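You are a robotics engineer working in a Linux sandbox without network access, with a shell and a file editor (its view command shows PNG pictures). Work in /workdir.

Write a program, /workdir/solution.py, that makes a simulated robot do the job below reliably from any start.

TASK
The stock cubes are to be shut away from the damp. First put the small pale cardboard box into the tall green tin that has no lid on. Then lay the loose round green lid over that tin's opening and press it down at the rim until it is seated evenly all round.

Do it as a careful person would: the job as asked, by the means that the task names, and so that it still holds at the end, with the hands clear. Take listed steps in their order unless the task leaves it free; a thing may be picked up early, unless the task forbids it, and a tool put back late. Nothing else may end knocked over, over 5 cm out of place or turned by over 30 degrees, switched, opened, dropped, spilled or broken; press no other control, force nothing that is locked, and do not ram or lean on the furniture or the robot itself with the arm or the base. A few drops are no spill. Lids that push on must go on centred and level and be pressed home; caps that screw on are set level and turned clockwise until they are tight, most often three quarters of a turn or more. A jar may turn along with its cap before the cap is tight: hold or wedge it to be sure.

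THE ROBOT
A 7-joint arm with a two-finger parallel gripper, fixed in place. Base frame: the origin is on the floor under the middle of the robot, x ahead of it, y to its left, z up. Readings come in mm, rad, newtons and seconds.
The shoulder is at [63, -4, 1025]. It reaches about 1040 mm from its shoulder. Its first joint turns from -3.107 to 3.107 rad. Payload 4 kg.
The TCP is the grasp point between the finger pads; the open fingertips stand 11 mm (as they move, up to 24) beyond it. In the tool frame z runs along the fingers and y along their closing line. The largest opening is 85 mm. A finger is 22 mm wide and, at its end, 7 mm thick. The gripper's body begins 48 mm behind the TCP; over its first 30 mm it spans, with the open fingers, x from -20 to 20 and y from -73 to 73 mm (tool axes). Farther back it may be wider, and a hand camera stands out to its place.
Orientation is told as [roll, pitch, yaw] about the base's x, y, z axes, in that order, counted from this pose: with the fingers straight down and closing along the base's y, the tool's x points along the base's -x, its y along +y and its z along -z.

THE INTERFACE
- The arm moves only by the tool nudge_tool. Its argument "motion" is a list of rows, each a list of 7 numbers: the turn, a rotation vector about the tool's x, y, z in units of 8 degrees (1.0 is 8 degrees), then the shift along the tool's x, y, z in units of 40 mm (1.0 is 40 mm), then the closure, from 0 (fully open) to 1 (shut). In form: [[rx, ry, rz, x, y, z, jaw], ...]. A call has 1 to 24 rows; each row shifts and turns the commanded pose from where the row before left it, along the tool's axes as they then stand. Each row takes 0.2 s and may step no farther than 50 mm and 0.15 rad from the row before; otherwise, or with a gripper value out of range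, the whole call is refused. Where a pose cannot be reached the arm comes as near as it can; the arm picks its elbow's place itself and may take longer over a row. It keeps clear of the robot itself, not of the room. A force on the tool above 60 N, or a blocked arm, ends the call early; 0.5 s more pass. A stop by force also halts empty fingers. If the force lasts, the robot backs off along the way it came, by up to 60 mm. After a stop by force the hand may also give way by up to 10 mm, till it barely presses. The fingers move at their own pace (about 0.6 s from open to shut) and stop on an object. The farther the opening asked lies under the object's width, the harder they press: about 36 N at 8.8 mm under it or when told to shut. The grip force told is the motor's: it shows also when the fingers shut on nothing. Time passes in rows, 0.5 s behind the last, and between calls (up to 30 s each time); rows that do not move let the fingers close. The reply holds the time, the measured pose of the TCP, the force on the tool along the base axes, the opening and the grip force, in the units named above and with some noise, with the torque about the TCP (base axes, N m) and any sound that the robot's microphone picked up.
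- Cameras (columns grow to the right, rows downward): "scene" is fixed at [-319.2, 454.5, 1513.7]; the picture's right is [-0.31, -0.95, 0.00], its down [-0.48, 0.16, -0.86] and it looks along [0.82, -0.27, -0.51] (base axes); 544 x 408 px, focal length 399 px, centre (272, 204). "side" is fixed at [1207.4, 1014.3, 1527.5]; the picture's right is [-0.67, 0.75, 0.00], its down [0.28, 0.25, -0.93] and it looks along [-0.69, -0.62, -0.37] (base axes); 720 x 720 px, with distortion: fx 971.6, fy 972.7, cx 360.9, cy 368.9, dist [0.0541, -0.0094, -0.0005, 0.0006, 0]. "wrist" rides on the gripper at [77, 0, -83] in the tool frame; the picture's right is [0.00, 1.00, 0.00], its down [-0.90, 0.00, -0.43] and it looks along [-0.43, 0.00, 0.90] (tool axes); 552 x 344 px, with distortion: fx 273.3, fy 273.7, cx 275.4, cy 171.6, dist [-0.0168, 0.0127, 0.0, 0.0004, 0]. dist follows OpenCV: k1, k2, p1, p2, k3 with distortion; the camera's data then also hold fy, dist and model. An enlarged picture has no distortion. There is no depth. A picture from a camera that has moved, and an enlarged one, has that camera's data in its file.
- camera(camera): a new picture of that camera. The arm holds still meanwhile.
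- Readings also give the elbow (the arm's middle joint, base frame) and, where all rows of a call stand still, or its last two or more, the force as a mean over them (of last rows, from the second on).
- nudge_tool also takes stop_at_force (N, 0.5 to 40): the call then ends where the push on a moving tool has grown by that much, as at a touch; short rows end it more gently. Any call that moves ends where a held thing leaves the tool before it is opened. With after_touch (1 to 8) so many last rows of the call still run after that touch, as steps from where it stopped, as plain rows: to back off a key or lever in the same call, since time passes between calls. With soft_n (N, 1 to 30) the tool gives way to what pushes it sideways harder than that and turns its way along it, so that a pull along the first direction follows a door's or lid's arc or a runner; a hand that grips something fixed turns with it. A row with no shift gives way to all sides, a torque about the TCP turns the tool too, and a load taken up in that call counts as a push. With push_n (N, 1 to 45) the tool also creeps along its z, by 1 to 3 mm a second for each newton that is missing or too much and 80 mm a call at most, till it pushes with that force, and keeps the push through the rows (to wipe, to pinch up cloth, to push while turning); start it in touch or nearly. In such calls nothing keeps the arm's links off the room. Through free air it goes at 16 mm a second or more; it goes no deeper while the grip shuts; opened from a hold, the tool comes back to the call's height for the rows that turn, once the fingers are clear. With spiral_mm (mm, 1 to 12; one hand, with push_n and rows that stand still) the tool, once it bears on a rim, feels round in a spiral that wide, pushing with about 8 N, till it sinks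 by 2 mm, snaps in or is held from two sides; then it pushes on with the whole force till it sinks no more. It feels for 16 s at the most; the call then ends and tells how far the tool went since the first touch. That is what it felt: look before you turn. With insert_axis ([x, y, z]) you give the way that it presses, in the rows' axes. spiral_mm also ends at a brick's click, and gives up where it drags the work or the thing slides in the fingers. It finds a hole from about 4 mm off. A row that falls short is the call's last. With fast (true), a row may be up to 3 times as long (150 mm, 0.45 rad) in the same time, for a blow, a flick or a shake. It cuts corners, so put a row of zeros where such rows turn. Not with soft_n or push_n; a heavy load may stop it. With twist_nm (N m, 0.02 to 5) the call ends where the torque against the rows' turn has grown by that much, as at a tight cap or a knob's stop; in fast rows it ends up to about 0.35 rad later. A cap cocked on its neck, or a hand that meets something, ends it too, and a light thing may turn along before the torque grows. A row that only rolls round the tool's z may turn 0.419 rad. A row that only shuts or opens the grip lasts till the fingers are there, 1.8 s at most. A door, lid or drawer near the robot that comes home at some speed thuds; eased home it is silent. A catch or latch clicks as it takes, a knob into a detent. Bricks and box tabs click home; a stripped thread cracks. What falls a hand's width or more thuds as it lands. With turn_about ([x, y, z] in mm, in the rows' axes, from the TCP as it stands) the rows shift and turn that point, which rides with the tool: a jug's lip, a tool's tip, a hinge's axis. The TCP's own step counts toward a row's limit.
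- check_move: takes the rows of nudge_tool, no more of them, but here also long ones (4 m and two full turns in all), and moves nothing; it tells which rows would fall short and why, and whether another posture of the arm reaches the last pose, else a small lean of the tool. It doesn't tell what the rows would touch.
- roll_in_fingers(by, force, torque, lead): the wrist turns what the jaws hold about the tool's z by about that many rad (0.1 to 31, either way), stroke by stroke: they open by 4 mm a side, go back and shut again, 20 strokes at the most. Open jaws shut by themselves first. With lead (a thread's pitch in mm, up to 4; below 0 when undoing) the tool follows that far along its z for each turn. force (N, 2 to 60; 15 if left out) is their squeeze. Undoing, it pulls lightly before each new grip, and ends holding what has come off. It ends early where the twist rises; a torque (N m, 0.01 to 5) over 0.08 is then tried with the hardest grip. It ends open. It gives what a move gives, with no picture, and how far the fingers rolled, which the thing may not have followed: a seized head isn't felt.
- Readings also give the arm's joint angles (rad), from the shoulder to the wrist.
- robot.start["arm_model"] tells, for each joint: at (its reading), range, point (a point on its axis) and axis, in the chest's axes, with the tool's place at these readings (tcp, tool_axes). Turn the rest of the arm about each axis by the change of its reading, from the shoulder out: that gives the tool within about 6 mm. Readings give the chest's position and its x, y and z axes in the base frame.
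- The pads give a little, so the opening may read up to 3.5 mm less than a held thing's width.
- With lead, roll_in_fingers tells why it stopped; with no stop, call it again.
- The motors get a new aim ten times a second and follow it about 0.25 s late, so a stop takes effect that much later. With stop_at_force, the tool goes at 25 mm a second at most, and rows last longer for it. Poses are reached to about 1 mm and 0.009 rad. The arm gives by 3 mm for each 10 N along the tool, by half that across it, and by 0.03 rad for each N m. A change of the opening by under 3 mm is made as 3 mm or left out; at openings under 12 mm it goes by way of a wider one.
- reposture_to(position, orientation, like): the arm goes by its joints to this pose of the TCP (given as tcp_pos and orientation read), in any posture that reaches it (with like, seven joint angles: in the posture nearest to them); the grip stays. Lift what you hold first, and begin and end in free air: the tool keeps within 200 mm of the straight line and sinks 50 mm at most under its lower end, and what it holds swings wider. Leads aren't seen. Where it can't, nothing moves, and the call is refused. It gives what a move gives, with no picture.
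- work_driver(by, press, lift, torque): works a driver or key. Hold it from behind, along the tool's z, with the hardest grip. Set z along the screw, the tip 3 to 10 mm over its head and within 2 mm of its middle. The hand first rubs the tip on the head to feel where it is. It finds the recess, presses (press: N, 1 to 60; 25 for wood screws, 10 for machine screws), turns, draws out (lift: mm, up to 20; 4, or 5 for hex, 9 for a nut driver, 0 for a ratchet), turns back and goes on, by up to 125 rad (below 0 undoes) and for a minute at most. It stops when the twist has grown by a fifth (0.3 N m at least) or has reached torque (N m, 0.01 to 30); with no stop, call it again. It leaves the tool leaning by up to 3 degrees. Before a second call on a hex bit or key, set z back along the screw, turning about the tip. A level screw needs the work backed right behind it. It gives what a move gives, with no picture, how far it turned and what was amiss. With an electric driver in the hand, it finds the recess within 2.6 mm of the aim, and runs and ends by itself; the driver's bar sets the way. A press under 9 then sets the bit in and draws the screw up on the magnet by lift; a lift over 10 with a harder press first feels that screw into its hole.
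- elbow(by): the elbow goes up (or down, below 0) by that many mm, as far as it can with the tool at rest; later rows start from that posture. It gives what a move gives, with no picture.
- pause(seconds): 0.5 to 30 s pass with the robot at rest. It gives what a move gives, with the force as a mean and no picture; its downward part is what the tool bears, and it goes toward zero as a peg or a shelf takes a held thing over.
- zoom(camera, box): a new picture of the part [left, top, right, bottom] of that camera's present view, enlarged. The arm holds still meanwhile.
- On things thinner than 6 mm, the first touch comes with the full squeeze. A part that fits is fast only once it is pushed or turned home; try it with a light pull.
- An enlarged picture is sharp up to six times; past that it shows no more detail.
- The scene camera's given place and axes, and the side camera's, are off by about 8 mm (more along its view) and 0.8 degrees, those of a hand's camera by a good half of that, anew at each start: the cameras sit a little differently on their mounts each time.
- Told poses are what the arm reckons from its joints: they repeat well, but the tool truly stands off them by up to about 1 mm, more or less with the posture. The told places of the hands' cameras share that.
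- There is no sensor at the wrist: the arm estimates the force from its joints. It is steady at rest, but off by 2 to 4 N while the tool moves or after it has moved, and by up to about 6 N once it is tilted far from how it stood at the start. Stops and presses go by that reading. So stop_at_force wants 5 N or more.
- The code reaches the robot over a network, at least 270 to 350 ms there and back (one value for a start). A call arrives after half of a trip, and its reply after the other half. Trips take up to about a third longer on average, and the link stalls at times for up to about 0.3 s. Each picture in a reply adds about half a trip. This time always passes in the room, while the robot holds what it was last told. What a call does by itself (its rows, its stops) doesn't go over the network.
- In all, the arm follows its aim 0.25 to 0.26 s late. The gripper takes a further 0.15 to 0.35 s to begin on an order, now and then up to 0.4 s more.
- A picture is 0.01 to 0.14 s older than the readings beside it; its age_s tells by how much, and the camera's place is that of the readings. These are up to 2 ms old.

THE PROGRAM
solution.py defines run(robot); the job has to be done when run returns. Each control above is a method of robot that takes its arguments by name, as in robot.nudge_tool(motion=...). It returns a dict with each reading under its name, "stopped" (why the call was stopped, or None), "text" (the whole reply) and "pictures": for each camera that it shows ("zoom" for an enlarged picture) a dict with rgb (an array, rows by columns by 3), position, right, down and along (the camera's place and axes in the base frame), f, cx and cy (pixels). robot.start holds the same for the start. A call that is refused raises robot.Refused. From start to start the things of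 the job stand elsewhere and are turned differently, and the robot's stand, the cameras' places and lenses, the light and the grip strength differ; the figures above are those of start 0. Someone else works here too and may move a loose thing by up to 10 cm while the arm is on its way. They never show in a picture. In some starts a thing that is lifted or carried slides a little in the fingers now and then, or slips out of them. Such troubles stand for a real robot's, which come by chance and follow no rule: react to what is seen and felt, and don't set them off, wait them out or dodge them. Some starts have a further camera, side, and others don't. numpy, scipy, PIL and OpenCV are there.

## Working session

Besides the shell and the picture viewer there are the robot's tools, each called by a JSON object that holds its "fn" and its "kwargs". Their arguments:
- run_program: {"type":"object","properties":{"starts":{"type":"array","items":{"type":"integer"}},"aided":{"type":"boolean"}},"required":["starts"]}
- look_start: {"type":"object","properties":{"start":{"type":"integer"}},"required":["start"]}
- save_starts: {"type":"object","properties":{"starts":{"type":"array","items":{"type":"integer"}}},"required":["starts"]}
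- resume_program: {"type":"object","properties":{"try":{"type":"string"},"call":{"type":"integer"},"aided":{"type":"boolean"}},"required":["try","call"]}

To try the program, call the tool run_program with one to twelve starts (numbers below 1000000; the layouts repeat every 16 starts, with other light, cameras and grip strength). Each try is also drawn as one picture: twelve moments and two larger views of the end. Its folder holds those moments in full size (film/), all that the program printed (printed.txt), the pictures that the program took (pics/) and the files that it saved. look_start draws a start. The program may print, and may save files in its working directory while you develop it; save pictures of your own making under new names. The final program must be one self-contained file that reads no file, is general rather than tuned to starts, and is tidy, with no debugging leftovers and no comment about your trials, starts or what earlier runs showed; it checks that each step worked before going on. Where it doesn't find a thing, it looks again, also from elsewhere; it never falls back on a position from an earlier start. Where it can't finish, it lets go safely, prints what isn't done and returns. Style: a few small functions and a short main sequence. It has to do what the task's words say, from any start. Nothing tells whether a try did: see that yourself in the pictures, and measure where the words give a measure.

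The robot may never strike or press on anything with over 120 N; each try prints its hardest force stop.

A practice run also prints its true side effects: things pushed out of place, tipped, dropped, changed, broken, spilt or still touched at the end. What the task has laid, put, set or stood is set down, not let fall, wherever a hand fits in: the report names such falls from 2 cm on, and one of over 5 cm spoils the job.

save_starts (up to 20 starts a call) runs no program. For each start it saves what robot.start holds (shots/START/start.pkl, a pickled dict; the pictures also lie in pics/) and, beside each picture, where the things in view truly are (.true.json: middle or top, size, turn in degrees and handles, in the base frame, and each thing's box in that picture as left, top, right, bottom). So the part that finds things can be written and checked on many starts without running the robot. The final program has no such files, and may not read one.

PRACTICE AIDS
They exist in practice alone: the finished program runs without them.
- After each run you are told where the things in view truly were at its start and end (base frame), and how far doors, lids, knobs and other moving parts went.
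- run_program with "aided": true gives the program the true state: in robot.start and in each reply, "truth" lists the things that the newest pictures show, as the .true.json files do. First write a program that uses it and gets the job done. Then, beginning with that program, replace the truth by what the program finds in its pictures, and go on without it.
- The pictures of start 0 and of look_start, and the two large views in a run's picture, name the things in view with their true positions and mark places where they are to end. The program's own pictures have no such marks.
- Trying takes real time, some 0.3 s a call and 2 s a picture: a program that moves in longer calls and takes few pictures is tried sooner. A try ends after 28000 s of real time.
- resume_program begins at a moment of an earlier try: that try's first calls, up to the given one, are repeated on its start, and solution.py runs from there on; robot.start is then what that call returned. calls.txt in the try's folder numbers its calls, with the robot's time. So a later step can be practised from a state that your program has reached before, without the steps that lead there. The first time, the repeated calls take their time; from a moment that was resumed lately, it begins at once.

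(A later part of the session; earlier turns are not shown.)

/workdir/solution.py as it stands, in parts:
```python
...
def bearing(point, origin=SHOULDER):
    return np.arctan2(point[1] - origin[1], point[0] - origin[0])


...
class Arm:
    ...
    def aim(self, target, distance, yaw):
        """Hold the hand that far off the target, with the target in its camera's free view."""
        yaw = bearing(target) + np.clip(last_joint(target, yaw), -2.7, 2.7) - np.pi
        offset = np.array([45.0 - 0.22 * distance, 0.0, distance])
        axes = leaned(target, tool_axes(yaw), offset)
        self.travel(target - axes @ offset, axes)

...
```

```bash
cd /workdir; wc -l src/*.py; cat src/00_head.py src/10_motion.py
```

```text
   64 src/00_head.py
  215 src/10_motion.py
  230 src/20_seeing.py
  350 src/30_job.py
  859 total
"""Put the stock cube box into the open tin, lay the lid on and press it home.

Lengths are in mm, angles in rad, places in the base frame.
"""
from collections import namedtuple
from contextlib import suppress
from dataclasses import dataclass
from functools import partial
from itertools import product

import cv2
import numpy as np
from scipy import ndimage, optimize
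from scipy.spatial.transform import Rotation

# The things.
TABLE = 720.0
TIN_HALF, TIN_CORNER, TIN_TOP = 119.0, 20.0, TABLE + 348.0
HOLE_RADIUS, NECK_DEPTH = 81.2, 10.0
LID_RADIUS, LID_HEIGHT, RIM_RADIUS, GROOVE_RADIUS = 86.0, 7.5, 82.0, 76.0
HOME_FLOOR, HOME_RIM = -4.9, 2.8  # heights of the seated lid's floor and rim over the tin's top
BOX_SIZES = ((88.0, 24.0, 72.0), (88.0, 72.0, 24.0))  # on edge and flat

# The robot.
SHOULDER = np.array([60.0, 0.0, 1025.0])
UPPER_ARM, FOREARM, HAND_LENGTH, LINK_RADIUS = 420.0, 314.0, 309.5, 55.0
FULL_GAP, FINGERTIP, TIP_HALF_SIZE = 85.0, 24.0, (11.0, 7.0)
MOUNT_SPREAD = np.array([4.0, 4.0, 4.0, 0.008, 0.008, 0.008])  # likely shift and turn of the hand camera
HAND_BALLS = np.array([[0, -50, -58, 25], [0, 50, -58, 25], [-32, 0, -103, 26], [75, -25, -108, 28],
                       [75, 25, -108, 28], [55, -22, -155, 28], [55, 22, -155, 28], [0, 0, -110, 42],
                       [0, 0, -170, 45], [0, 0, -240, 48]], float)  # x, y, z, radius in the tool frame
UP = np.array([0.0, 0.0, 1.0])
FINGERS_DOWN = np.diag([-1.0, 1.0, -1.0])

# The work.
CRUISE = TIN_TOP + 100.0
LID_CRUISE, HANGING_CRUISE = TIN_TOP + 145.0, TIN_TOP + 200.0  # high enough for a lid that droops, or hangs down
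PINCH_DEPTH = 19.0  # of the lid's top beyond the TCP
PRESS_RADIUS, CORNER_RADIUS = 57.0, 112.0  # the fingertips just inside the lid's rim, and on the tin beside it
SEARCH_PLACES = ((290, 1.4), (290, 2.1), (290, 0.7), (520, 1.4), (290, -1.4), (290, -0.7), (290, -2.1),
                 (250, 0.0), (520, -1.4), (520, 2.0), (520, -2.0))  # distance and direction from the tin

Grasp = namedtuple("Grasp", "point axes rating")
Origin = namedtuple("Origin", "point axes slant")  # where a load was taken, and how to draw it back to set it down


@dataclass
class Thing:
    top: np.ndarray  # the middle of its top face
    yaw: float = 0.0
    size: tuple = ()


class Trouble(Exception):
    """A step did not work."""


class OutOfReach(Trouble):
    """The arm has no good posture for a pose."""


class Exhausted(Trouble):
    """A step did not work, though it has tried all that it can."""


# ---------------------------------------------------------------- moving

def turn(vector):
    return Rotation.from_rotvec(vector).as_matrix()


def heading(angle):
    return np.array([np.cos(angle), np.sin(angle), 0.0])


def bearing(point, origin=SHOULDER):
    return np.arctan2(point[1] - origin[1], point[0] - origin[0])


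def apart(first, second):
    return np.linalg.norm((first - second)[:2])


def at_height(point, z):
    return np.array([point[0], point[1], z])


def polar(point):
    return np.array([apart(point, SHOULDER), bearing(point), point[2]])


def tool_axes(yaw, tilt=(0.0, 0.0, 0.0)):
    return turn(tilt) @ turn(yaw * UP) @ FINGERS_DOWN


def tilt_of(downward):
    """The turn that takes straight down to this direction."""
    return np.cross(downward, UP) / np.sinc(np.arccos(np.clip(-downward[2], -1, 1)) / np.pi)


def yaw_of(axes):
    level = turn(-tilt_of(axes[:, 2])) @ axes
    return np.arctan2(-level[1, 0], -level[0, 0])


def last_joint(point, yaw):
    return (yaw - bearing(point)) % (2 * np.pi) - np.pi


def elbow_for(wrist):
    """Where the raised elbow is with the wrist there; None if the arm is too stretched or folded."""
    span = np.linalg.norm(wrist - SHOULDER)
    if not 300 < span < 718:
        return None
    slope = (np.arcsin((wrist - SHOULDER)[2] / span)
             + np.arccos((span ** 2 + UPPER_ARM ** 2 - FOREARM ** 2) / (2 * span * UPPER_ARM)))
    return SHOULDER + UPPER_ARM * (np.cos(slope) * heading(bearing(wrist)) + np.sin(slope) * UP)


def leaned(point, axes, offset=(0.0, 0.0, 0.0)):
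    """The axes, leaned outward just enough to bring that offset from the TCP to the point."""
    for lean in np.arange(0.0, 1.0, 0.01):
        result = turn(lean * heading(bearing(point) - np.pi / 2)) @ axes
        wrist = point - result @ offset - HAND_LENGTH * result[:, 2]
        elbow = elbow_for(wrist)
        if elbow is not None and (wrist - elbow) @ result[:, 2] > FOREARM * np.cos(1.93):
            return result
    raise OutOfReach("a place is out of reach")


def clearance(point, axes, tin):
    """The least room between the tin and the hand or arm, on the way down to that pose."""
    balls = []
    for z in np.linspace(point[2], CRUISE, 4):
        tcp = at_height(point, z)
        hand = leaned(tcp, axes)
        wrist = tcp - HAND_LENGTH * hand[:, 2]
        elbow = elbow_for(wrist)
        balls += [[*(tcp + hand @ ball[:3]), ball[3]] for ball in HAND_BALLS]
        balls += [[*p, LINK_RADIUS] for end in (SHOULDER, wrist) for p in np.linspace(elbow, end, 8)]
    balls = np.array(balls)
    local = (balls[:, :3] - tin.top) @ turn(tin.yaw * UP)
    beside = np.linalg.norm(np.maximum(np.abs(local[:, :2]) - TIN_HALF + TIN_CORNER, 0), axis=1) - TIN_CORNER
    return np.min(np.hypot(np.maximum(beside, 0), np.maximum(local[:, 2], 0)) - balls[:, 3])


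class Arm:
    """The robot with its newest readings, the sounds heard so far and its camera's mounting error."""

    def __init__(self, robot):
        self.robot, self.state, self.jaw, self.sounds = robot, robot.start, 0.0, ""
        self.mount = np.zeros(6)
        self.loaded, self.origin = False, None

    def call(self, control, **arguments):
        try:
            reply = getattr(self.robot, control)(**arguments)
        except self.robot.Refused as refusal:
            raise Trouble(str(refusal)) from refusal
        self.state = {**self.state, **reply}
        self.sounds += "".join(line for line in reply["text"].splitlines() if line.startswith("heard"))
        empty = self.state["finger_gap"] < FULL_GAP * (1 - self.jaw) + 1.5
        if self.loaded and (empty or "left the tool" in str(reply["stopped"])):
            self.loaded = False
            raise Trouble("the load slipped out of the fingers")
        return reply

    @property
    def tcp(self):
        return np.array(self.state["tcp_pos"], float)

    @property
    def axes(self):
        return Rotation.from_euler("xyz", self.state["orientation"]).as_matrix() @ FINGERS_DOWN

    @property
    def tip_height(self):
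        """The height of the lowest edge of the shut fingertips."""
        return self.tcp[2] + FINGERTIP * self.axes[2, 2] - np.abs(self.axes[2, :2]) @ TIP_HALF_SIZE

    def follow(self, poses, step, **options):
        """Go through the poses in rows of at most step; tells why it stopped, if it did."""
        rows, point, axes = [], self.tcp, self.axes
        for goal, goal_axes in poses:
            spin, shift = Rotation.from_matrix(axes.T @ goal_axes).as_rotvec(), goal - point
            count = int(max(np.linalg.norm(shift) / step, np.linalg.norm(spin) / 0.13)) + 1
            for _ in range(count):
                rows.append([*np.degrees(spin / count) / 8, *(axes.T @ shift / count / 40), self.jaw])
                axes = axes @ turn(spin / count)
            point = goal
        for first in range(0, len(rows), 24):
            reply = self.call("nudge_tool", motion=np.array(rows[first:first + 24]).tolist(), **options)
            if reply["stopped"] or "out of reach" in reply["text"]:
                return reply["stopped"] or "out of reach"
        return None

    def way_to(self, goal, axes, step):
        """Poses along an arc round the shoulder, turning the way that the last joint allows."""
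        yaw, tilt, end_tilt = yaw_of(self.axes), tilt_of(self.axes[:, 2]), tilt_of(axes[:, 2])
        wound = bearing(self.tcp) + self.state["joint angles"][6] - np.pi
        yaw += 2 * np.pi * np.round((wound - yaw) / (2 * np.pi))
        end_yaw = bearing(goal) + last_joint(goal, yaw_of(axes)) - np.pi
        angle = np.hypot(end_yaw - yaw, np.linalg.norm(end_tilt - tilt))
        count = int(max(np.linalg.norm(goal - self.tcp) / step, angle / 0.11)) + 1
        for share in np.arange(1, count + 1) / count:
            radius, direction, z = polar(self.tcp) + share * (polar(goal) - polar(self.tcp))
            point = at_height(SHOULDER + radius * heading(direction), z)
            yield point, leaned(point, tool_axes(yaw + share * (end_yaw - yaw), tilt + share * (end_tilt - tilt)))

    def move(self, goal, axes=None):
        """Go through free air, slower with a load, and make sure of having got there."""
        axes, step = self.axes if axes is None else axes, 25.0 if self.loaded else 40.0
        for _ in range(3):
            stopped = self.follow(list(self.way_to(goal, axes, step)), step)
            if stopped and stopped != "out of reach":
                raise Trouble(stopped)
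            if abs(self.state["joint angles"][2]) > 0.4:
                self.call("elbow", by=100)
            if np.linalg.norm(self.tcp - goal) < 4:
                return
        raise OutOfReach("the arm did not get where it was sent")

    def rise(self):
        if self.tcp[2] < CRUISE - 10:
            self.move(at_height(self.tcp, CRUISE))

    def travel(self, goal, axes):
        """Rise, cross above everything on the table and come down."""
        self.rise()
        self.move(at_height(goal, max(goal[2], CRUISE)), axes)
        if goal[2] < CRUISE:
            self.move(goal, axes)

    def unwind(self, goal, yaw):
        """Go by the joints, high over the table, into the upright posture that the moves rely on."""
        angles = Rotation.from_matrix(leaned(goal, tool_axes(yaw)) @ FINGERS_DOWN).as_euler("xyz")
        self.call("reposture_to", position=goal.tolist(), orientation=angles.tolist(),
                  like=[float(bearing(goal)), 0.3, 0.0, 0.9, 0.0, 1.9, float(last_joint(goal, yaw))])

    def touch(self, goal, step=1.5):
        """Go gently toward the goal; tells whether the hand met something on the way."""
        stopped = self.follow([(goal, self.axes)], step, stop_at_force=6)
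        if stopped == "out of reach":
            raise Trouble(stopped)
        return bool(stopped)

    def push(self, force):
        self.call("nudge_tool", motion=[[0, 0, 0, 0, 0, 0, self.jaw]] * 8, push_n=force, insert_axis=(-self.axes[2]).tolist())

    def back_off(self):
        self.call("nudge_tool", motion=[[0, 0, 0, 0, 0, -0.3, self.jaw]] * 4)

    def grip(self, gap):
        self.jaw, self.loaded = 1 - min(gap / FULL_GAP, 1.0), False
        self.call("nudge_tool", motion=[[0, 0, 0, 0, 0, 0, self.jaw]] * 5)

    def take(self, gap, least, most, slant=0.0):
        """Close to that gap on a thing whose thickness is within those bounds; note its place on the table."""
        self.grip(gap)
        if not least < self.state["finger_gap"] < most:
            raise Trouble("the fingers did not close on the thing")
        self.loaded = True
        if self.tcp[2] < TIN_TOP or self.origin is None:
            self.origin = Origin(self.tcp, self.axes, slant * self.axes[:, 1])

    def release(self):
        self.grip(self.state["finger_gap"] + 12)

    def aim(self, target, distance, yaw):
        """Hold the hand that far off the target, with the target in its camera's free view."""
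        yaw = bearing(target) + np.clip(last_joint(target, yaw), -2.7, 2.7) - np.pi
        offset = np.array([45.0 - 0.22 * distance, 0.0, distance])
        axes = leaned(target, tool_axes(yaw), offset)
        self.travel(target - axes @ offset, axes)

    def look(self, camera="wrist"):
        picture = self.call("camera", camera=camera)["pictures"][camera]
        return remounted(picture, self.mount) if camera == "wrist" else picture
```

```bash
cd /workdir; cat src/20_seeing.py
```

```text
# ---------------------------------------------------------------- seeing

def camera_axes(picture):
    return np.array([picture["right"], picture["down"], picture["along"]], float)


def remounted(picture, mount):
    """The picture with its camera shifted and turned by the measured error of its mount."""
    axes = camera_axes(picture).T
    right, down, along = (axes @ turn(mount[3:])).T
    return dict(picture, position=picture["position"] + axes @ mount[:3], right=right, down=down, along=along)


def sample(picture, image, points):
    """The image's values where the points show in it; NaN for those out of view."""
    local = (points - picture["position"]) @ camera_axes(picture).T
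    x, y = np.moveaxis(np.clip(local[..., :2] / np.maximum(local[..., 2:], 1e-6), -1.5, 1.5), -1, 0)
    k1, k2, p1, p2, k3 = picture.get("dist", np.zeros(5))
    r2 = x * x + y * y
    scale = 1 + k1 * r2 + k2 * r2 ** 2 + k3 * r2 ** 3
    column = picture["cx"] + picture["f"] * (x * scale + 2 * p1 * x * y + p2 * (r2 + 2 * x * x))
    row = picture["cy"] + picture.get("fy", picture["f"]) * (y * scale + 2 * p2 * x * y + p1 * (r2 + 2 * y * y))
    return ndimage.map_coordinates(image, [row, column], order=1, cval=np.nan)


def channels(picture):
    return np.moveaxis(cv2.GaussianBlur(picture["rgb"].astype(np.float32) / 100, (0, 0), 0.7), -1, 0)


def paint(picture):
    """High on lit green paint, low in the dark of the tin and on all that is not green."""
    red, green, blue = channels(picture)
    return green - (red + blue) / 2


def greenness(picture):
    red, green, _ = channels(picture)
    return np.log((green + 0.2) / (red + 0.2))


def paleness(picture):
    red, green, blue = colours = channels(picture)
    return (2 * np.minimum(red, green) + blue) / 3 / np.percentile(colours.max(0), 95)


def spokes(count, normal=UP):
    first = np.cross([0.0, 1.0, 0.0], normal)
    first /= np.linalg.norm(first)
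    angles = np.linspace(0, 2 * np.pi, count, endpoint=False)[:, None]
    return np.cos(angles) * first + np.sin(angles) * np.cross(normal, first)


def ring(high, low):
    """A pattern, that is pairs of points, the first brighter than the second: here at two radii."""
    return np.stack([high * spokes(36), low * spokes(36)], 1)


def rectangle(length, width, yaw, margins):
    """The pattern of a rectangle that is brighter than what lies those margins outside it."""
    pairs = []
    for side, (half, span) in enumerate([(length / 2, width), (width / 2, length)] * 2):
        outward, along = heading(yaw + side * np.pi / 2), heading(yaw + (side + 1) * np.pi / 2)
        for share, margin in product(np.linspace(-0.35, 0.35, min(5, int(span / 12))), margins):
            edge = half * outward + share * span * along
            pairs.append([edge - margins[0] * outward, edge + margin * outward])
    return np.array(pairs)


def level_grid(middle, cells, cell):
    steps = np.arange(-cells, cells + 1) * cell
    return middle + np.stack(np.meshgrid(steps, steps, [0.0], indexing="ij"), -1)[:, :, 0]


def best_match(picture, image, patterns, near, reach, cell):
    """Slide level patterns about a place: the score, middle and index of the one that fits best."""
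    size, rim = int(reach / cell), int(np.abs(patterns).max() / cell) + 1
    grid = level_grid(near, size + rim, cell)
    windows = np.lib.stride_tricks.sliding_window_view(sample(picture, image, grid), (2 * size + 1,) * 2)
    matches = []
    for index, pattern in enumerate(patterns):
        i, j, _ = (rim + np.rint(pattern / cell).astype(int)).T
        falls = np.nan_to_num(windows[i[0], j[0]] - windows[i[1], j[1]])
        scores = falls.mean(0) - falls.std(0) / 2
        i, j = np.unravel_index(scores.argmax(), scores.shape)
        matches.append((float(scores[i, j]), grid[rim + i, rim + j], index))
    return max(matches, key=lambda match: match[0])


def circle_edges(picture, image, centre, low, high, normal=UP):
    """Sight lines, in the camera's axes, to the first clear rise of the image from one radius to the other."""
    directions, radii = spokes(120, normal), np.linspace(low, high, int(5 * abs(high - low)))
    profiles = sample(picture, image, centre + directions[:, None] * radii[:, None])
    rises = np.nan_to_num(ndimage.gaussian_filter1d(profiles, 2, order=1))
    peaks = (rises == ndimage.maximum_filter1d(rises, 7)) & (rises > 0.25 * np.percentile(rises.max(1), 85))
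    points = (centre + directions * radii[peaks.argmax(1), None])[peaks.any(1)]
    return (points - picture["position"]) @ camera_axes(picture).T


def distances(picture, sights, centre, normal=UP):
    """How far from the centre the sight lines cross its plane."""
    rays = sights @ camera_axes(picture)
    offset = picture["position"] - centre
    return np.linalg.norm(offset - rays * (offset @ normal / (rays @ normal))[:, None], axis=1)


def robust_fit(misses, guess, pull=0.0):
    """The values that best explain the misses, outliers aside, pulled toward zero by those weights; and what stays."""
    def terms(x):
        miss = misses(x)
        return np.r_[np.sign(miss) * np.sqrt(np.log1p((2 * miss) ** 2)), x * pull]

    x = optimize.least_squares(terms, guess, x_scale="jac").x
    return x, np.abs(misses(x))


def hole_edges(picture, top):
    return circle_edges(picture, paint(picture), top - NECK_DEPTH * UP, HOLE_RADIUS - 10, HOLE_RADIUS + 10)


def hole_misses(picture, sights, xy):
    """The dark of the opening is bounded by the neck's upper or lower edge, whichever hides more."""
    upper, lower = (distances(picture, sights, at_height(xy, z)) for z in (TIN_TOP, TIN_TOP - NECK_DEPTH))
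    return np.maximum(upper, lower) - HOLE_RADIUS


def guess_tin(picture, near, reach):
    return best_match(picture, -paint(picture), [ring(HOLE_RADIUS - 12, HOLE_RADIUS + 12)], near, reach, 5)[:2]


def spot_outline(picture, near, reach):
    """The tin, by the square outline of its top."""
    yaws = np.radians(np.arange(0, 90, 2))
    squares = [rectangle(2 * TIN_HALF, 2 * TIN_HALF, yaw, [6]) for yaw in yaws]
    score, top, index = best_match(picture, paint(picture), squares, near, reach, 2)
    note("outline", score, top - near)
    return Thing(top, yaws[index])


def spot_tin(picture, near):
    """The open tin, by the edge of its opening; where that shows only faintly, it has to fit closely."""
    for reach in (30, 300):
        score, top = guess_tin(picture, near, reach)
        note("tin", score, top)
        xy, misses = robust_fit(partial(hole_misses, picture, hole_edges(picture, top)), top[:2])
        note("tin fit", xy, np.sum(misses < (5 if score > 0.13 else 2)), len(misses))
        if np.sum(misses < (5 if score > 0.13 else 2)) >= max(45, 0.6 * len(misses)):
            top = at_height(xy, TIN_TOP)
            return Thing(top, spot_outline(picture, top, 4).yaw)
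    return None


def spot_box(picture, near):
    """The box standing or lying at the height of that place; right there, a weaker match will do."""
    def match(size, yaws, near, reach, cell, margins):
        patterns = [rectangle(*size[:2], yaw, margins) for yaw in yaws]
        score, top, index = best_match(picture, paleness(picture), patterns, near, reach, cell)
        return score, Thing(top, yaws[index], size)

    level = TIN_TOP if near[2] >= TIN_TOP else TABLE
    reach = (picture["position"][2] - level) / 2.2
    score, box = max((match(size, np.radians(np.arange(0, 180, 12)), at_height(near, level + size[2]), reach, 4, [7, 20])
                      for size in BOX_SIZES), key=lambda found: found[0])
    note("box", score, box)
    if score < (0.25 if apart(box.top, near) < 15 else 0.36):
        return None
    return match(box.size, box.yaw + np.radians(np.arange(-12, 13, 2)), box.top, 12, 1, [3, 6])[1]


def shows_box(picture, tin):
    """Whether a patch of other colour shows on the tin's plain floor."""
    floor = sample(picture, greenness(picture), level_grid(at_height(tin.top, TABLE + 40), 30, 2))
    patches = ndimage.gaussian_filter(floor, 1.5) - ndimage.median_filter(floor, 25)
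    note("inside", np.percentile(np.abs(patches), 99))
    return np.percentile(np.abs(patches), 99) > 0.035


def spot_lid(picture, near):
    """The lid lying on the table."""
    image = greenness(picture)
    score, top, _ = best_match(picture, image, [ring(LID_RADIUS - 5, LID_RADIUS + 5)],
                               at_height(near, TABLE + LID_HEIGHT), 300, 3)
    note("lid", score, top)
    if score < 0.08:
        return None
    sights = circle_edges(picture, image, top, LID_RADIUS + 7, LID_RADIUS - 7)
    xy, misses = robust_fit(lambda xy: distances(picture, sights, at_height(xy, top[2])) - LID_RADIUS, top[:2])
    note("lid fit", xy, np.sum(misses < 1.5), len(misses))
    return Thing(at_height(xy, top[2]))


def spot_laid_lid(picture, near):
    """The lid lying on the tin, by the thin dark groove inside its rim."""
    green = channels(picture)[1] + 0.1
    score, top, _ = best_match(picture, np.log(ndimage.grey_closing(green, size=11) / green),
                               [ring(GROOVE_RADIUS, GROOVE_RADIUS - 10)], at_height(near, TIN_TOP), 120, 1.5)
    note("laid lid", score, 0, top - near)
    return Thing(top + (LID_HEIGHT - 2) * UP) if score > 0.08 else None


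def held_pose(x):
    """The middle and axes of a lid that has swung, rolled, drooped and slid (along y, z) by x in the pinch."""
    axes = Rotation.from_euler("zyx", x[..., :3]).as_matrix()
    return [0.0, -5.0, PINCH_DEPTH] + x[..., 2:] * [0, 1, 1] + LID_RADIUS * axes[..., 1], axes


def spot_held_lid(picture, tcp, axes):
    """The middle and the downward axis, in the tool frame, of the lid pinched by its rim."""
    def misses(x):
        middle, lid = held_pose(x)
        return 2 * (distances(picture, sights, middle, lid[:, 2]) - LID_RADIUS + 1)

    right, down, along = camera_axes(picture) @ axes
    picture = dict(picture, position=(picture["position"] - tcp) @ axes, right=right, down=down, along=along)
    image = paint(picture)
    guesses = np.array(list(product(np.arange(-0.24, 0.25, 0.03), np.arange(-0.12, 0.13, 0.04),
                                    np.arange(-0.1, 0.75, 0.03), [0], [0])))
    middles, lids = held_pose(guesses)
    circles = spokes(48) @ lids.transpose(0, 2, 1)
    rim, *outside = (sample(picture, image, middles[:, None] + (LID_RADIUS + step) * circles) for step in (-4, 2, 5, 8))
    x = guesses[np.clip(np.nan_to_num(rim - np.fmax.reduce(outside)), -0.3, 0.3).sum(1).argmax()]
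    for span in (7, 4):
        middle, lid = held_pose(x)
        sights = circle_edges(picture, image, middle, LID_RADIUS + span, LID_RADIUS - span, lid[:, 2])
        x, left = robust_fit(misses, x, [0, 140, 0, 1.4, 1.4])
    note("held", np.degrees(x[[2, 1, 0]]).round(1), x[3:].round(1), np.sum(left < 1), len(sights))
    if np.sum(left < 1) < 10:
        raise Trouble("the lid does not show clearly in the hand")
    middle, lid = held_pose(x)
    return middle, lid[:, 2]
```

```bash
cd /workdir; cat src/30_job.py; cat dev/mk.sh dev/spy.py dev/rep.py
```

```text
# ---------------------------------------------------------------- finding

def tin_places(arm, near):
    yield near
    yield guess_tin(arm.look("scene"), near, 400)[1]
    for swing in (0.0, 0.5, -0.5, 1.0, -1.0, 1.5, -1.5):
        yield at_height(SHOULDER + 480 * heading(bearing(near) + swing), TIN_TOP)


def locate(arm, tin, yaw):
    """Measure the open tin anew from right above. Looks where it last stood, then all round."""
    for place in tin_places(arm, tin.top):
        with suppress(OutOfReach):
            for _ in range(3):
                arm.aim(place, 140, bearing(place) + yaw)
                seen = spot_tin(arm.look(), place)
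                if seen is None:
                    break
                if apart(seen.top, place) < 25:
                    tin.top, tin.yaw = seen.top, seen.yaw
                    return
                place = seen.top
    raise Exhausted("the open tin is nowhere to be seen")


def calibrate(arm, tin):
    """Measure how the hand camera sits on its mount, from four views of the tin's opening."""
    views = []
    for yaw, distance in ((-1.0, 160), (-2.4, 105), (-3.9, 160), (-5.2, 105)):
        arm.aim(tin.top + 30 * heading(bearing(tin.top) + yaw - np.pi / 2), distance, bearing(tin.top) + yaw)
        picture = arm.look()
        views.append((picture, hole_edges(picture, guess_tin(picture, tin.top, 150)[1])))

    def misses(x):
        return np.concatenate([hole_misses(remounted(picture, x[2:] * MOUNT_SPREAD), sights, x[:2])
                               for picture, sights in views])

    x, left = robust_fit(misses, np.r_[tin.top[:2], np.zeros(6)], [0, 0] + [2.5] * 6)
    note("cal", x.round(2), np.mean(left < 1))
    if np.sum(left < 1) < max(100, 0.7 * len(left)):
        raise Trouble("the hand camera's views of the tin do not agree")
    tin.top, arm.mount = at_height(x, TIN_TOP), x[2:] * MOUNT_SPREAD


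def survey(arm, tin):
    guesses = [guess_tin(picture, at_height(SHOULDER, TIN_TOP), 800) for picture in arm.robot.start["pictures"].values()]
    tin.top = max(guesses, key=lambda guess: guess[0])[1]
    arm.unwind(at_height(SHOULDER + 420 * heading(bearing(tin.top)), CRUISE + 60), bearing(tin.top) - 1.0)
    locate(arm, tin, -1.0)
    calibrate(arm, tin)


def look_down(arm, tin, distance, yaw):
    arm.grip(FULL_GAP)
    arm.aim(tin.top, distance, bearing(tin.top) + yaw)
    return arm.look()


def search(arm, spot, tin, side):
    """Look down all round the tin, from the given side on, and at its top, until the thing shows."""
    around = [at_height(tin.top + radius * heading(bearing(tin.top) + side * angle), TABLE)
              for radius, angle in SEARCH_PLACES]
    for place in around + [tin.top]:
        with suppress(OutOfReach):
            arm.aim(place, CRUISE + 52 - place[2], bearing(tin.top, place))
            thing = spot(arm.look(), place)
            if thing is not None:
                return thing
    return None


def rated(grasps, tin):
    """The grasps that the arm can make, each with a rating for its ease and its room to the tin."""
    for point, axes, awkward in grasps:
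        with suppress(OutOfReach):
            axes = leaned(point, axes)
            room = clearance(point, axes, tin)
            if room > 4 and abs(last_joint(point, yaw_of(axes))) < 2.8:
                yield Grasp(point, axes, min(room, 30) + min(room, 60) / 20 - awkward - 40 * abs(axes[2, 1]))


def hover(arm, grasps, tin):
    """Hold the hand over the best of the grasps, and give that one."""
    best = max(rated(grasps, tin), key=lambda grasp: grasp.rating, default=None)
    if best is None:
        raise Trouble("the hand cannot get at it")
    note("grasp", clearance(best.point, best.axes, tin), best.rating, best.point, tilt_of(best.axes[:, 2]))
    arm.travel(best.point + 90 * UP, best.axes)
    return best


def close_in(arm, thing, spot, grasps, tin):
    """Hover over a thing until a last look confirms its place; gives the thing and the grasp."""
    for _ in range(4):
        best = hover(arm, grasps(thing), tin)
        before, thing = thing, spot(arm.look(), thing.top)
        if thing is None:
            break
        alike = [grasp for grasp in rated(grasps(thing), tin)
                 if apart(grasp.point, best.point) < 15 and np.trace(grasp.axes.T @ best.axes) > 2.85]
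        if alike and thing.size == before.size:
            return thing, max(alike, key=lambda grasp: np.trace(grasp.axes.T @ best.axes))
    raise Trouble("it is no longer where it was seen")


# ---------------------------------------------------------------- the box

def box_grasps(box):
    """Grips across the box from above, upright or leaning."""
    point = box.top - min(15, box.size[2] - 22) * UP
    for flip, pitch, roll in product((0, np.pi), (0, 0.25, -0.25, 0.5, -0.5), (0, 0.2, -0.2, 0.4, -0.4)):
        tilt = pitch * heading(box.yaw + np.pi / 2) + roll * heading(box.yaw)
        yield point, tool_axes(box.yaw + flip, tilt), 20 * abs(pitch) + 10 * abs(roll)


def take_box(arm, box, tin):
    box, (point, axes, _) = close_in(arm, box, spot_box, box_grasps, tin)
    width = box.size[1]
    arm.grip(width + 32)
    arm.move(point + 45 * UP, axes)
    if arm.touch(point, 4):
        arm.move(arm.tcp + 6 * UP)
    if arm.tcp[2] > point[2] + 20:
        raise Trouble("the fingers met something on the way down to the box")
    arm.take(width - 7, width - 4, width + 10)
    arm.rise()


def put_in(arm, tin):
    """Lower the box as deep as the hand fits through the neck and let go; tells if it was heard to land."""
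    locate(arm, tin, 2.0)
    axes = tool_axes(bearing(tin.top) + 2.0)
    arm.move(at_height(tin.top, CRUISE), axes)
    arm.move(tin.top + 80 * UP, axes)
    if arm.touch(tin.top - 70 * UP, 5) and arm.tcp[2] > TIN_TOP:
        raise Trouble("the box met the tin on the way in")
    arm.sounds = ""
    arm.release()
    arm.rise()
    return "thud" in arm.sounds


def stow_box(arm, tin):
    arm.grip(FULL_GAP)
    box, landed = search(arm, spot_box, tin, -1), False
    if box is not None:
        take_box(arm, box, tin)
        landed = put_in(arm, tin)
    if not (shows_box(look_down(arm, tin, 100, 2.0), tin) or landed):
        raise Exhausted("the box is nowhere to be seen")


# ---------------------------------------------------------------- the lid

def lid_grasps(toward, lid):
    """Pinches of the rim, with the lid lying along the tool's y, best in that direction from the fingers."""
    for swing in (np.arange(-6, 6) + 0.5) * np.pi / 6:
        inward = toward + swing
        yield lid.top - RIM_RADIUS * heading(inward) + PINCH_DEPTH * UP, tool_axes(inward - np.pi / 2), 5 * abs(swing)


def pinch(arm, point, axes):
    """Close on the lid's rim; gives its thickness there."""
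    arm.grip(28)
    arm.move(point + 20 * UP, axes)
    if arm.touch(point) and arm.tcp[2] > point[2] + 3:
        raise Trouble("the fingers did not come down astride the lid's rim")
    arm.take(0, 5, 13, slant=55)
    return arm.state["finger_gap"]


def take_lid(arm, lid, tin):
    """Pinch the rim on the side away from the tin, and not at a thick spot, where the lid would tip."""
    toward = bearing(tin.top, lid.top)
    if lid.top[2] > TIN_TOP:
        point, axes, _ = hover(arm, lid_grasps(toward, lid), tin)
    else:
        lid, (point, axes, _) = close_in(arm, lid, spot_lid, partial(lid_grasps, toward), tin)
    if pinch(arm, point, axes) > 8.3:
        beside = turn(np.pi / 12 * UP)
        pinch(arm, lid.top + beside @ (point - lid.top), beside @ axes)
    arm.move(arm.tcp + 75 * UP)


def bring_over(arm, tin):
    """Carry the lid low to the tin's side, up there, and across until it is over the opening."""
    axes = tool_axes(yaw_of(arm.axes))
    over = tin.top - LID_RADIUS * axes[:, 1]
    if arm.tcp[2] < TIN_TOP:
        beside = over + 280 * heading(bearing(arm.tcp, over))
        arm.move(at_height(beside, arm.tcp[2]), axes)
        arm.move(at_height(beside, LID_CRUISE), axes)
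    if arm.state["finger_gap"] < 5:
        raise Trouble("the lid has tipped over in the fingers")
    arm.move(at_height(over, arm.tcp[2]), axes)


def put_on(arm, tin, correction):
    """Measure the opening and the held lid, and set the lid down level on the opening."""
    locate(arm, tin, -np.pi / 2)
    middle, normal = spot_held_lid(arm.look(), arm.tcp, arm.axes)
    axes = tool_axes(bearing(tin.top) - np.pi / 2)
    axes = turn(-tilt_of(axes @ normal)) @ axes
    point = tin.top - axes @ middle + correction
    arm.move(point + 40 * UP, axes)
    arm.move(point + 18 * UP, axes)
    arm.touch(point - 2 * UP)
    note("laid", bool(arm.state["stopped"]), arm.tcp - point)
    arm.release()
    arm.move(arm.tcp + 30 * UP)


def lid_on(arm, tin):
    """The lid, if it lies on the tin; also notes where the tin stands, if it has moved."""
    picture = look_down(arm, tin, 170, -np.pi / 2)
    outline = spot_outline(picture, tin.top, 110)
    if apart(outline.top, tin.top) > 5:
        tin.top, tin.yaw = outline.top, outline.yaw
    return spot_laid_lid(picture, tin.top)


def poise(arm, place, tin):
    """Hold the shut fingertips over a place, lying along the tin's neck; gives the TCP that puts them there."""
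    yaw = min(bearing(place, tin.top) + np.array([-0.5, 0.5]) * np.pi, key=lambda yaw: abs(last_joint(place, yaw)))
    axes = leaned(place + 22 * UP, tool_axes(yaw), (0.0, 0.0, FINGERTIP))
    tcp = place - FINGERTIP * axes[:, 2]
    arm.move(at_height(arm.tcp, max(arm.tcp[2], tcp[2] + 25)))
    arm.move(tcp + 25 * UP, axes)
    arm.move(tcp + 16 * UP, axes)
    return tcp


def feel_top(arm, tin):
    """Touch the tin's top at its four corners; gives the true place on it for a radius and a direction."""
    corners, heights = tin.yaw + (np.arange(4) + 0.5) * np.pi / 2, []
    for corner in corners:
        if not arm.touch(poise(arm, tin.top + CORNER_RADIUS * heading(corner), tin) - 12 * UP):
            raise Trouble("the fingertips did not find the tin's top where it was seen")
        arm.push(6)
        heights.append(arm.tip_height)
    note("plate", np.array(heights) - TIN_TOP)

    def on_top(radius, direction):
        slope = np.cos(direction - corners) @ heights / (2 * CORNER_RADIUS)
        return at_height(tin.top + radius * heading(direction), np.mean(heights) + radius * slope)

    return on_top


def rest_on(arm, home, tin):
    """Rest the fingertips lightly on the lid; gives how far it stands above its home there."""
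    arm.follow([(poise(arm, home, tin) - 3.5 * UP, arm.axes)], 2)
    note("ease", arm.tip_height - home[2], arm.tcp[:2], arm.state["force"])
    if arm.tip_height < home[2] - 2.3:
        raise Trouble("the lid gives way under the fingertips")
    return arm.tip_height - home[2]


def press(arm, home, forces):
    """Press with those forces in turn and ease off; gives how far the lid then stands above its home there."""
    for force in (*forces, 5):
        arm.push(force)
        note("force", arm.state["force"]) if force == forces[-1] else None
    proud = arm.tip_height - home[2]
    arm.back_off()
    note("pressed", 0, proud)
    return proud


def seat_lid(arm, lid, tin):
    """Press the lid in just inside its rim, then down all round the rim; False if it rides on the neck."""
    arm.grip(0)
    on_top, overhanging = feel_top(arm, tin), bearing(lid.top, tin.top)
    floor = on_top(PRESS_RADIUS, overhanging) + HOME_FLOOR * UP
    if rest_on(arm, floor, tin) > 3:
        arm.back_off()
        return False
    press(arm, floor, (20, 45))
    prouds = []
    for direction in overhanging + np.array([2, 3, 0, 1]) * np.pi / 2:
        rim = on_top(RIM_RADIUS, direction) + HOME_RIM * UP
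        rest_on(arm, rim, tin)
        prouds.append(press(arm, rim, (20, 33)))
    if max(prouds) > 1.2:
        raise Exhausted("the lid's rim does not lie at its full depth all round")
    arm.rise()
    note("final", look_down(arm, tin, 170, -np.pi / 2) is None)
    return True


def shut_tin(arm, tin):
    """Lay the lid on and seat it; if it misses the neck, lay it anew with a corrected aim."""
    correction = np.zeros(3)
    for _ in range(5):
        lid = lid_on(arm, tin)
        if lid is not None and apart(lid.top, tin.top) < 6:
            if seat_lid(arm, lid, tin):
                return
            correction += at_height(tin.top - lid.top, 0) / 2
        lid = lid or search(arm, spot_lid, tin, 1)
        if lid is None:
            raise Exhausted("the lid is nowhere to be seen")
        take_lid(arm, lid, tin)
        bring_over(arm, tin)
        put_on(arm, tin, correction)
    raise Exhausted("the lid would not come to lie in the tin's neck")


# ---------------------------------------------------------------- the job

def let_go(arm):
    """Set any load back on the table, drawing a hanging lid out flat, and lift the hand clear."""
    with suppress(Trouble):
        if arm.loaded:
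            point, axes, slant = arm.origin
            arm.move(at_height(arm.tcp, HANGING_CRUISE))
            arm.move(at_height(point + slant, HANGING_CRUISE), axes)
            arm.move(point + slant + 190 * UP, axes)
            arm.move(point - slant + 125 * UP, axes)
            arm.touch(point - slant, 4)
    with suppress(Trouble):
        arm.release()
        arm.rise()


def persist(step, arm, tin):
    """Begin a step anew after each trouble, until it has worked or patience is at an end."""
    patience = 12
    while True:
        try:
            return step(arm, tin)
        except Trouble as trouble:
            note("TROUBLE", trouble)
            let_go(arm)
            patience -= 4 if isinstance(trouble, Exhausted) else 1
            if patience <= 0:
                raise


def run(robot):
    steps = {"find the tin": survey, "put the box into the tin": stow_box, "seat the lid on the tin": shut_tin}
    arm, tin = Arm(robot), Thing(None)
    for index, step in enumerate(steps.values()):
        try:
            persist(step, arm, tin)
        except Trouble as trouble:
            print(f"Not done: {', '.join(list(steps)[index:])} ({trouble}).")
            return
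    print("The box is in the tin, and the lid is seated all round.")
cd /workdir && cat src/*.py $@ dev/spy.py > solution.py


import pickle as _pk
np.set_printoptions(suppress=True, precision=2, linewidth=200)
def _things(l):
    return [(t['name'].split()[-1], t.get('centre'), t.get('yaw'), t.get('tilt')) for t in l.get('truth', []) if t['name'].split()[-1] in ('box', 'tin', 'lid')]
class _Spy:
    def __init__(s, r): s.r = r; s.start = r.start; s.Refused = r.Refused; s.n = 0; s.log = open('log.txt', 'w'); s.dump(r.start); s.last = r.start
    def dump(s, l):
        if l.get('pictures'): _pk.dump({k: v for k, v in l.items() if k != 'arm_model'}, open('p%03d.pkl' % s.n, 'wb'))
    def __getattr__(s, n):
        def f(**k):
            l = getattr(s.r, n)(**k); s.n += 1
            import sys
            fr = sys._getframe(1); names = []
            while fr and fr.f_code.co_name != '_run': names.append(fr.f_code.co_name); fr = fr.f_back
            extra = [x[:110] for x in l['text'].split('\n') if x.startswith(('heard', 'out of'))]
            where = '/'.join(x for x in names[:0:-1][1:] if x not in ('follow', 'call'))
            if 'tcp_pos' in l:
                s.last = l
                print(s.n, l.get('time'), where, n[:5], {a: (b if a != 'motion' else len(b)) for a, b in k.items()}, l.get('tcp_pos'), l.get('orientation'), 'F', l.get('force'), 'gap', l.get('finger_gap'), l.get('grip_force'), 'J', np.round(l.get('joint angles'), 1).tolist(), (l['stopped'] or '')[:70], extra or '', file=s.log, flush=True)
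            else:
                print(s.n, where, n, k, extra or '', _things(l) or '', file=s.log, flush=True)
            s.dump({**{q: s.last.get(q) for q in ('tcp_pos', 'orientation', 'finger_gap')}, **l, 'where': where})
            return l
        return f
_main = run
def _run(robot):
    global _log
    spy = _Spy(robot); _log = spy.log
    return _main(spy)
def note(*a): print('   #', *[round(float(x), 2) if isinstance(x, float) else x for x in a], file=_log, flush=True)
run = _run
def OFFSET(): return np.zeros(3)
import sys,glob,re
for d in sorted(glob.glob(f'runs/{sys.argv[1]}_start*'),key=lambda x:int(x.split('start')[1])):
    if len(sys.argv)>2 and d.split('start')[1] not in sys.argv[2:]: continue
    L=open(d+'/log.txt').read().split('\n'); out=[]; lid=None
    for l in L:
        m=re.search(r"\('lid', (\[.*?\]), [-\d.]+, (\d+)\)",l)
        if m: lid=(m.group(1).replace('.0','').replace(',',''),m.group(2))
        if 'heard' in l and not l.startswith('   #'): out.append('{%s@%s}'%(re.search(r'heard: ([^\']*)',l).group(1),l.split()[0]))
        if not l.startswith('   #'): continue
        w=l[5:]; v=w.replace('[',' ').replace(']',' ').replace(',',' ').split()
        if w.startswith('cal'): out.append('cal '+v[-1])
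        elif w.startswith(('tin fit','lid fit')): out.append('('+'/'.join(v[-2:])+')')
        elif w.startswith(('tin','lid ','box')): out.append(v[0][0]+v[1])
        elif w.startswith('outline'):
            if max(abs(float(v[2])),abs(float(v[3])))>4: out.append('OUTLINE '+w[8:])
        elif w.startswith('final'): pass
        elif w.startswith('grasp'): out.append('room%d'%float(v[1]))
        elif w.startswith('laid lid'): out.append("on %.2f(%.0f,%.0f)"%(float(v[2]),float(v[4]),float(v[5]))+(" T%s"%lid[0] if lid and float(v[2])>.08 else ""))
        elif w.startswith("ease"): out.append("e%.1f"%float(v[1]))
        elif w.startswith('pressed'): out.append('>%.1f'%float(v[2]))
        elif w.startswith('force'): out.append('F%d'%(float(v[1])**2+float(v[2])**2)**.5)
        elif w.startswith('held'): out.append('held '+' '.join(v[1:8]))
        elif w.startswith('laid'): out.append('laid%s %.1f'%('' if v[1]=='True' else ' NOTOUCH',float(v[4])))
        elif w.startswith('plate'): out.append('plate '+' '.join('%.1f'%float(x) for x in v[1:]))
        else: out.append('| '+w)
    print(d.split('start')[1]+':',re.sub(r' +',' ',' '.join(out)),'END',*(lid or []))
```

```bash
cd /workdir; rm -rf src_old4; cp -r src src_old4
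python3 - <<'E'
import re
def sub(f,a,b):
    s=open(f).read(); assert s.count(a)==1,(f,a,s.count(a)); open(f,'w').write(s.replace(a,b))
sub('src/30_job.py','arm.aim(place, 140, bearing(place) + yaw)','arm.aim(place, 160, bearing(place) + yaw)')
sub('src/00_head.py','TIN_TOP + 145.0','TIN_TOP + 155.0')
sub('src/30_job.py','patience = 12','patience = 18')
sub('src/30_job.py','patience -= 4 if','patience -= 6 if')
E
sh dev/mk.sh; python3 -c "import ast;ast.parse(open('solution.py').read())"
```

```text
(no output)
```

{"fn": "run_program", "kwargs": {"starts": [75,76,77,78,79,80,81,82,83,84,85,86], "aided": true}}

```text
start 75: the program ran to its end; ended at 276 s after 130 calls; force stops 0; side effects: none; picture: runs/086_start75/film.png
truly, at the start (base frame, mm): stock cube box middle [716.0, 1.0, 756.0], turned -83.0 degrees; stained cracker tin middle [595.0, 293.0, 895.0], turned -60.0 degrees
truly, at the end (base frame, mm): stock cube box middle [625.0, 272.0, 761.0], turned -46.0 degrees; stained cracker tin middle [595.0, 293.0, 895.0], turned -60.0 degrees; stained tin lid middle [593.0, 291.0, 1068.0], turned -136.0 degrees
truly, parts that move: dial turns from 0 (shut) to 355 (open) degrees: 0 at the start, 0 to 0 on the way, 0 at the end
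The box is in the tin, and the lid is seated all round.

start 76: the program ran to its end; ended at 284 s after 132 calls; force stops 0; side effects: none; picture: runs/086_start76/film.png
truly, at the start (base frame, mm): stock cube box middle [631.0, 129.0, 756.0], turned 152.0 degrees; stained cracker tin middle [462.0, 310.0, 894.0], turned 86.0 degrees
truly, at the end (base frame, mm): stock cube box middle [457.0, 311.0, 760.0], turned 152.0 degrees; stained cracker tin middle [462.0, 311.0, 894.0], turned 86.0 degrees; stained tin lid middle [462.0, 311.0, 1066.0], turned -125.0 degrees
truly, parts that move: dial turns from 0 (shut) to 355 (open) degrees: 0 at the start, 0 to 0 on the way, 0 at the end
The box is in the tin, and the lid is seated all round.

start 77: the program ran to its end; ended at 278 s after 133 calls; force stops 0; side effects: none; picture: runs/086_start77/film.png
truly, at the start (base frame, mm): stock cube box middle [587.0, 24.0, 756.0], turned -62.0 degrees; stained cracker tin middle [507.0, 244.0, 894.0], turned -54.0 degrees
truly, at the end (base frame, mm): stock cube box middle [514.0, 239.0, 760.0], turned -36.0 degrees; stained cracker tin middle [507.0, 244.0, 894.0], turned -54.0 degrees; stained tin lid middle [507.0, 244.0, 1066.0], turned -137.0 degrees
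truly, parts that move: dial turns from 0 (shut) to 355 (open) degrees: 0 at the start, 0 to 0 on the way, 0 at the end
The box is in the tin, and the lid is seated all round.

start 78: the program ran to its end; ended at 279 s after 133 calls; force stops 0; side effects: none; picture: runs/086_start78/film.png
truly, at the start (base frame, mm): stock cube box middle [760.0, 213.0, 756.0], turned -159.0 degrees; stained cracker tin middle [418.0, 346.0, 894.0], turned 83.0 degrees
truly, at the end (base frame, mm): stock cube box middle [393.0, 355.0, 760.0], turned 160.0 degrees; stained cracker tin middle [418.0, 346.0, 894.0], turned 83.0 degrees; stained tin lid middle [418.0, 346.0, 1066.0], turned -121.0 degrees
truly, parts that move: dial turns from 0 (shut) to 355 (open) degrees: 0 at the start, 0 to 0 on the way, 0 at the end
The box is in the tin, and the lid is seated all round.

start 79: the program ran to its end; ended at 313 s after 150 calls; force stops 0; side effects: none; picture: runs/086_start79/film.png
truly, at the start (base frame, mm): stock cube box middle [637.0, 173.0, 756.0], turned 145.0 degrees; stained cracker tin middle [465.0, 342.0, 894.0], turned -30.0 degrees
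truly, at the end (base frame, mm): stock cube box middle [479.0, 346.0, 760.0], turned 153.0 degrees; stained cracker tin middle [465.0, 342.0, 894.0], turned -31.0 degrees; stained tin lid middle [466.0, 343.0, 1066.0], turned -125.0 degrees
truly, parts that move: dial turns from 0 (shut) to 355 (open) degrees: 0 at the start, 0 to 0 on the way, 0 at the end
The box is in the tin, and the lid is seated all round.

start 80: the program ran to its end; ended at 292 s after 139 calls; force stops 0; side effects: none; picture: runs/086_start80/film.png
truly, at the start (base frame, mm): stock cube box middle [550.0, 127.0, 756.0], turned -119.0 degrees; stained cracker tin middle [482.0, 329.0, 895.0], turned -65.0 degrees
truly, at the end (base frame, mm): stock cube box middle [475.0, 332.0, 761.0], turned -28.0 degrees; stained cracker tin middle [482.0, 329.0, 895.0], turned -65.0 degrees; stained tin lid middle [479.0, 329.0, 1068.0], turned -127.0 degrees
truly, parts that move: dial turns from 0 (shut) to 355 (open) degrees: 0 at the start, 0 to 0 on the way, 0 at the end
The box is in the tin, and the lid is seated all round.

start 81: the program ran to its end; ended at 694 s after 287 calls; force stops 0; side effects: none; picture: runs/086_start81/film.png
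truly, at the start (base frame, mm): stock cube box middle [660.0, 154.0, 756.0], turned -156.0 degrees; stained cracker tin middle [458.0, 307.0, 894.0], turned -17.0 degrees
truly, at the end (base frame, mm): 
truly, parts that move: dial turns from 0 (shut) to 355 (open) degrees: 0 at the start, 0 to 0 on the way, 0 at the end
Not done: seat the lid on the tin (the fingers did not close on the thing).

start 82: the program ran to its end; ended at 273 s after 133 calls; force stops 0; side effects: none; picture: runs/086_start82/film.png
truly, at the start (base frame, mm): stock cube box middle [576.0, 213.0, 756.0], turned -34.0 degrees; stained cracker tin middle [453.0, 382.0, 894.0], turned 135.0 degrees
truly, at the end (base frame, mm): stock cube box middle [448.0, 382.0, 760.0], turned -21.0 degrees; stained cracker tin middle [453.0, 382.0, 894.0], turned 135.0 degrees; stained tin lid middle [453.0, 382.0, 1066.0], turned -121.0 degrees
truly, parts that move: dial turns from 0 (shut) to 355 (open) degrees: 0 at the start, 0 to 0 on the way, 0 at the end
The box is in the tin, and the lid is seated all round.

start 83: the program ran to its end; ended at 284 s after 133 calls; force stops 0; side effects: none; picture: runs/086_start83/film.png
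truly, at the start (base frame, mm): stock cube box middle [598.0, 64.0, 756.0], turned 178.0 degrees; stained cracker tin middle [453.0, 247.0, 894.0], turned 165.0 degrees
truly, at the end (base frame, mm): stock cube box middle [486.0, 222.0, 760.0], turned 150.0 degrees; stained cracker tin middle [454.0, 247.0, 894.0], turned 165.0 degrees; stained tin lid middle [454.0, 247.0, 1066.0], turned -133.0 degrees
truly, parts that move: dial turns from 0 (shut) to 355 (open) degrees: 0 at the start, 0 to 0 on the way, 0 at the end
The box is in the tin, and the lid is seated all round.

start 84: the program ran to its end; ended at 503 s after 237 calls; force stops 0; side effects: none; picture: runs/086_start84/film.png
truly, at the start (base frame, mm): stock cube box middle [712.0, 149.0, 756.0], turned -12.0 degrees; stained cracker tin middle [480.0, 231.0, 894.0], turned -133.0 degrees
truly, at the end (base frame, mm): stock cube box middle [496.0, 227.0, 760.0], turned -35.0 degrees; stained cracker tin middle [487.0, 233.0, 894.0], turned -131.0 degrees; stained tin lid middle [487.0, 233.0, 1066.0], turned 103.0 degrees
truly, parts that move: dial turns from 0 (shut) to 355 (open) degrees: 0 at the start, 0 to 0 on the way, 0 at the end
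The box is in the tin, and the lid is seated all round.

start 85: the program ran to its end; ended at 302 s after 147 calls; force stops 0; side effects: none; picture: runs/086_start85/film.png
truly, at the start (base frame, mm): stock cube box middle [583.0, 63.0, 756.0], turned -57.0 degrees; stained cracker tin middle [467.0, 281.0, 894.0], turned -56.0 degrees
truly, at the end (base frame, mm): stock cube box middle [466.0, 282.0, 736.0], turned -31.0 degrees; stained cracker tin middle [468.0, 281.0, 894.0], turned -56.0 degrees; stained tin lid middle [468.0, 281.0, 1066.0], turned -130.0 degrees
truly, parts that move: dial turns from 0 (shut) to 355 (open) degrees: 0 at the start, 0 to 0 on the way, 0 at the end
The box is in the tin, and the lid is seated all round.

start 86: the program ran to its end; ended at 282 s after 132 calls; force stops 0; side effects: none; picture: runs/086_start86/film.png
truly, at the start (base frame, mm): stock cube box middle [570.0, 115.0, 756.0], turned 32.0 degrees; stained cracker tin middle [426.0, 328.0, 894.0], turned 153.0 degrees
truly, at the end (base frame, mm): stock cube box middle [460.0, 317.0, 760.0], turned -29.0 degrees; stained cracker tin middle [426.0, 328.0, 894.0], turned 153.0 degrees; stained tin lid middle [426.0, 328.0, 1066.0], turned -123.0 degrees
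truly, parts that move: dial turns from 0 (shut) to 355 (open) degrees: 0 at the start, 0 to 0 on the way, 0 at the end
The box is in the tin, and the lid is seated all round.
```

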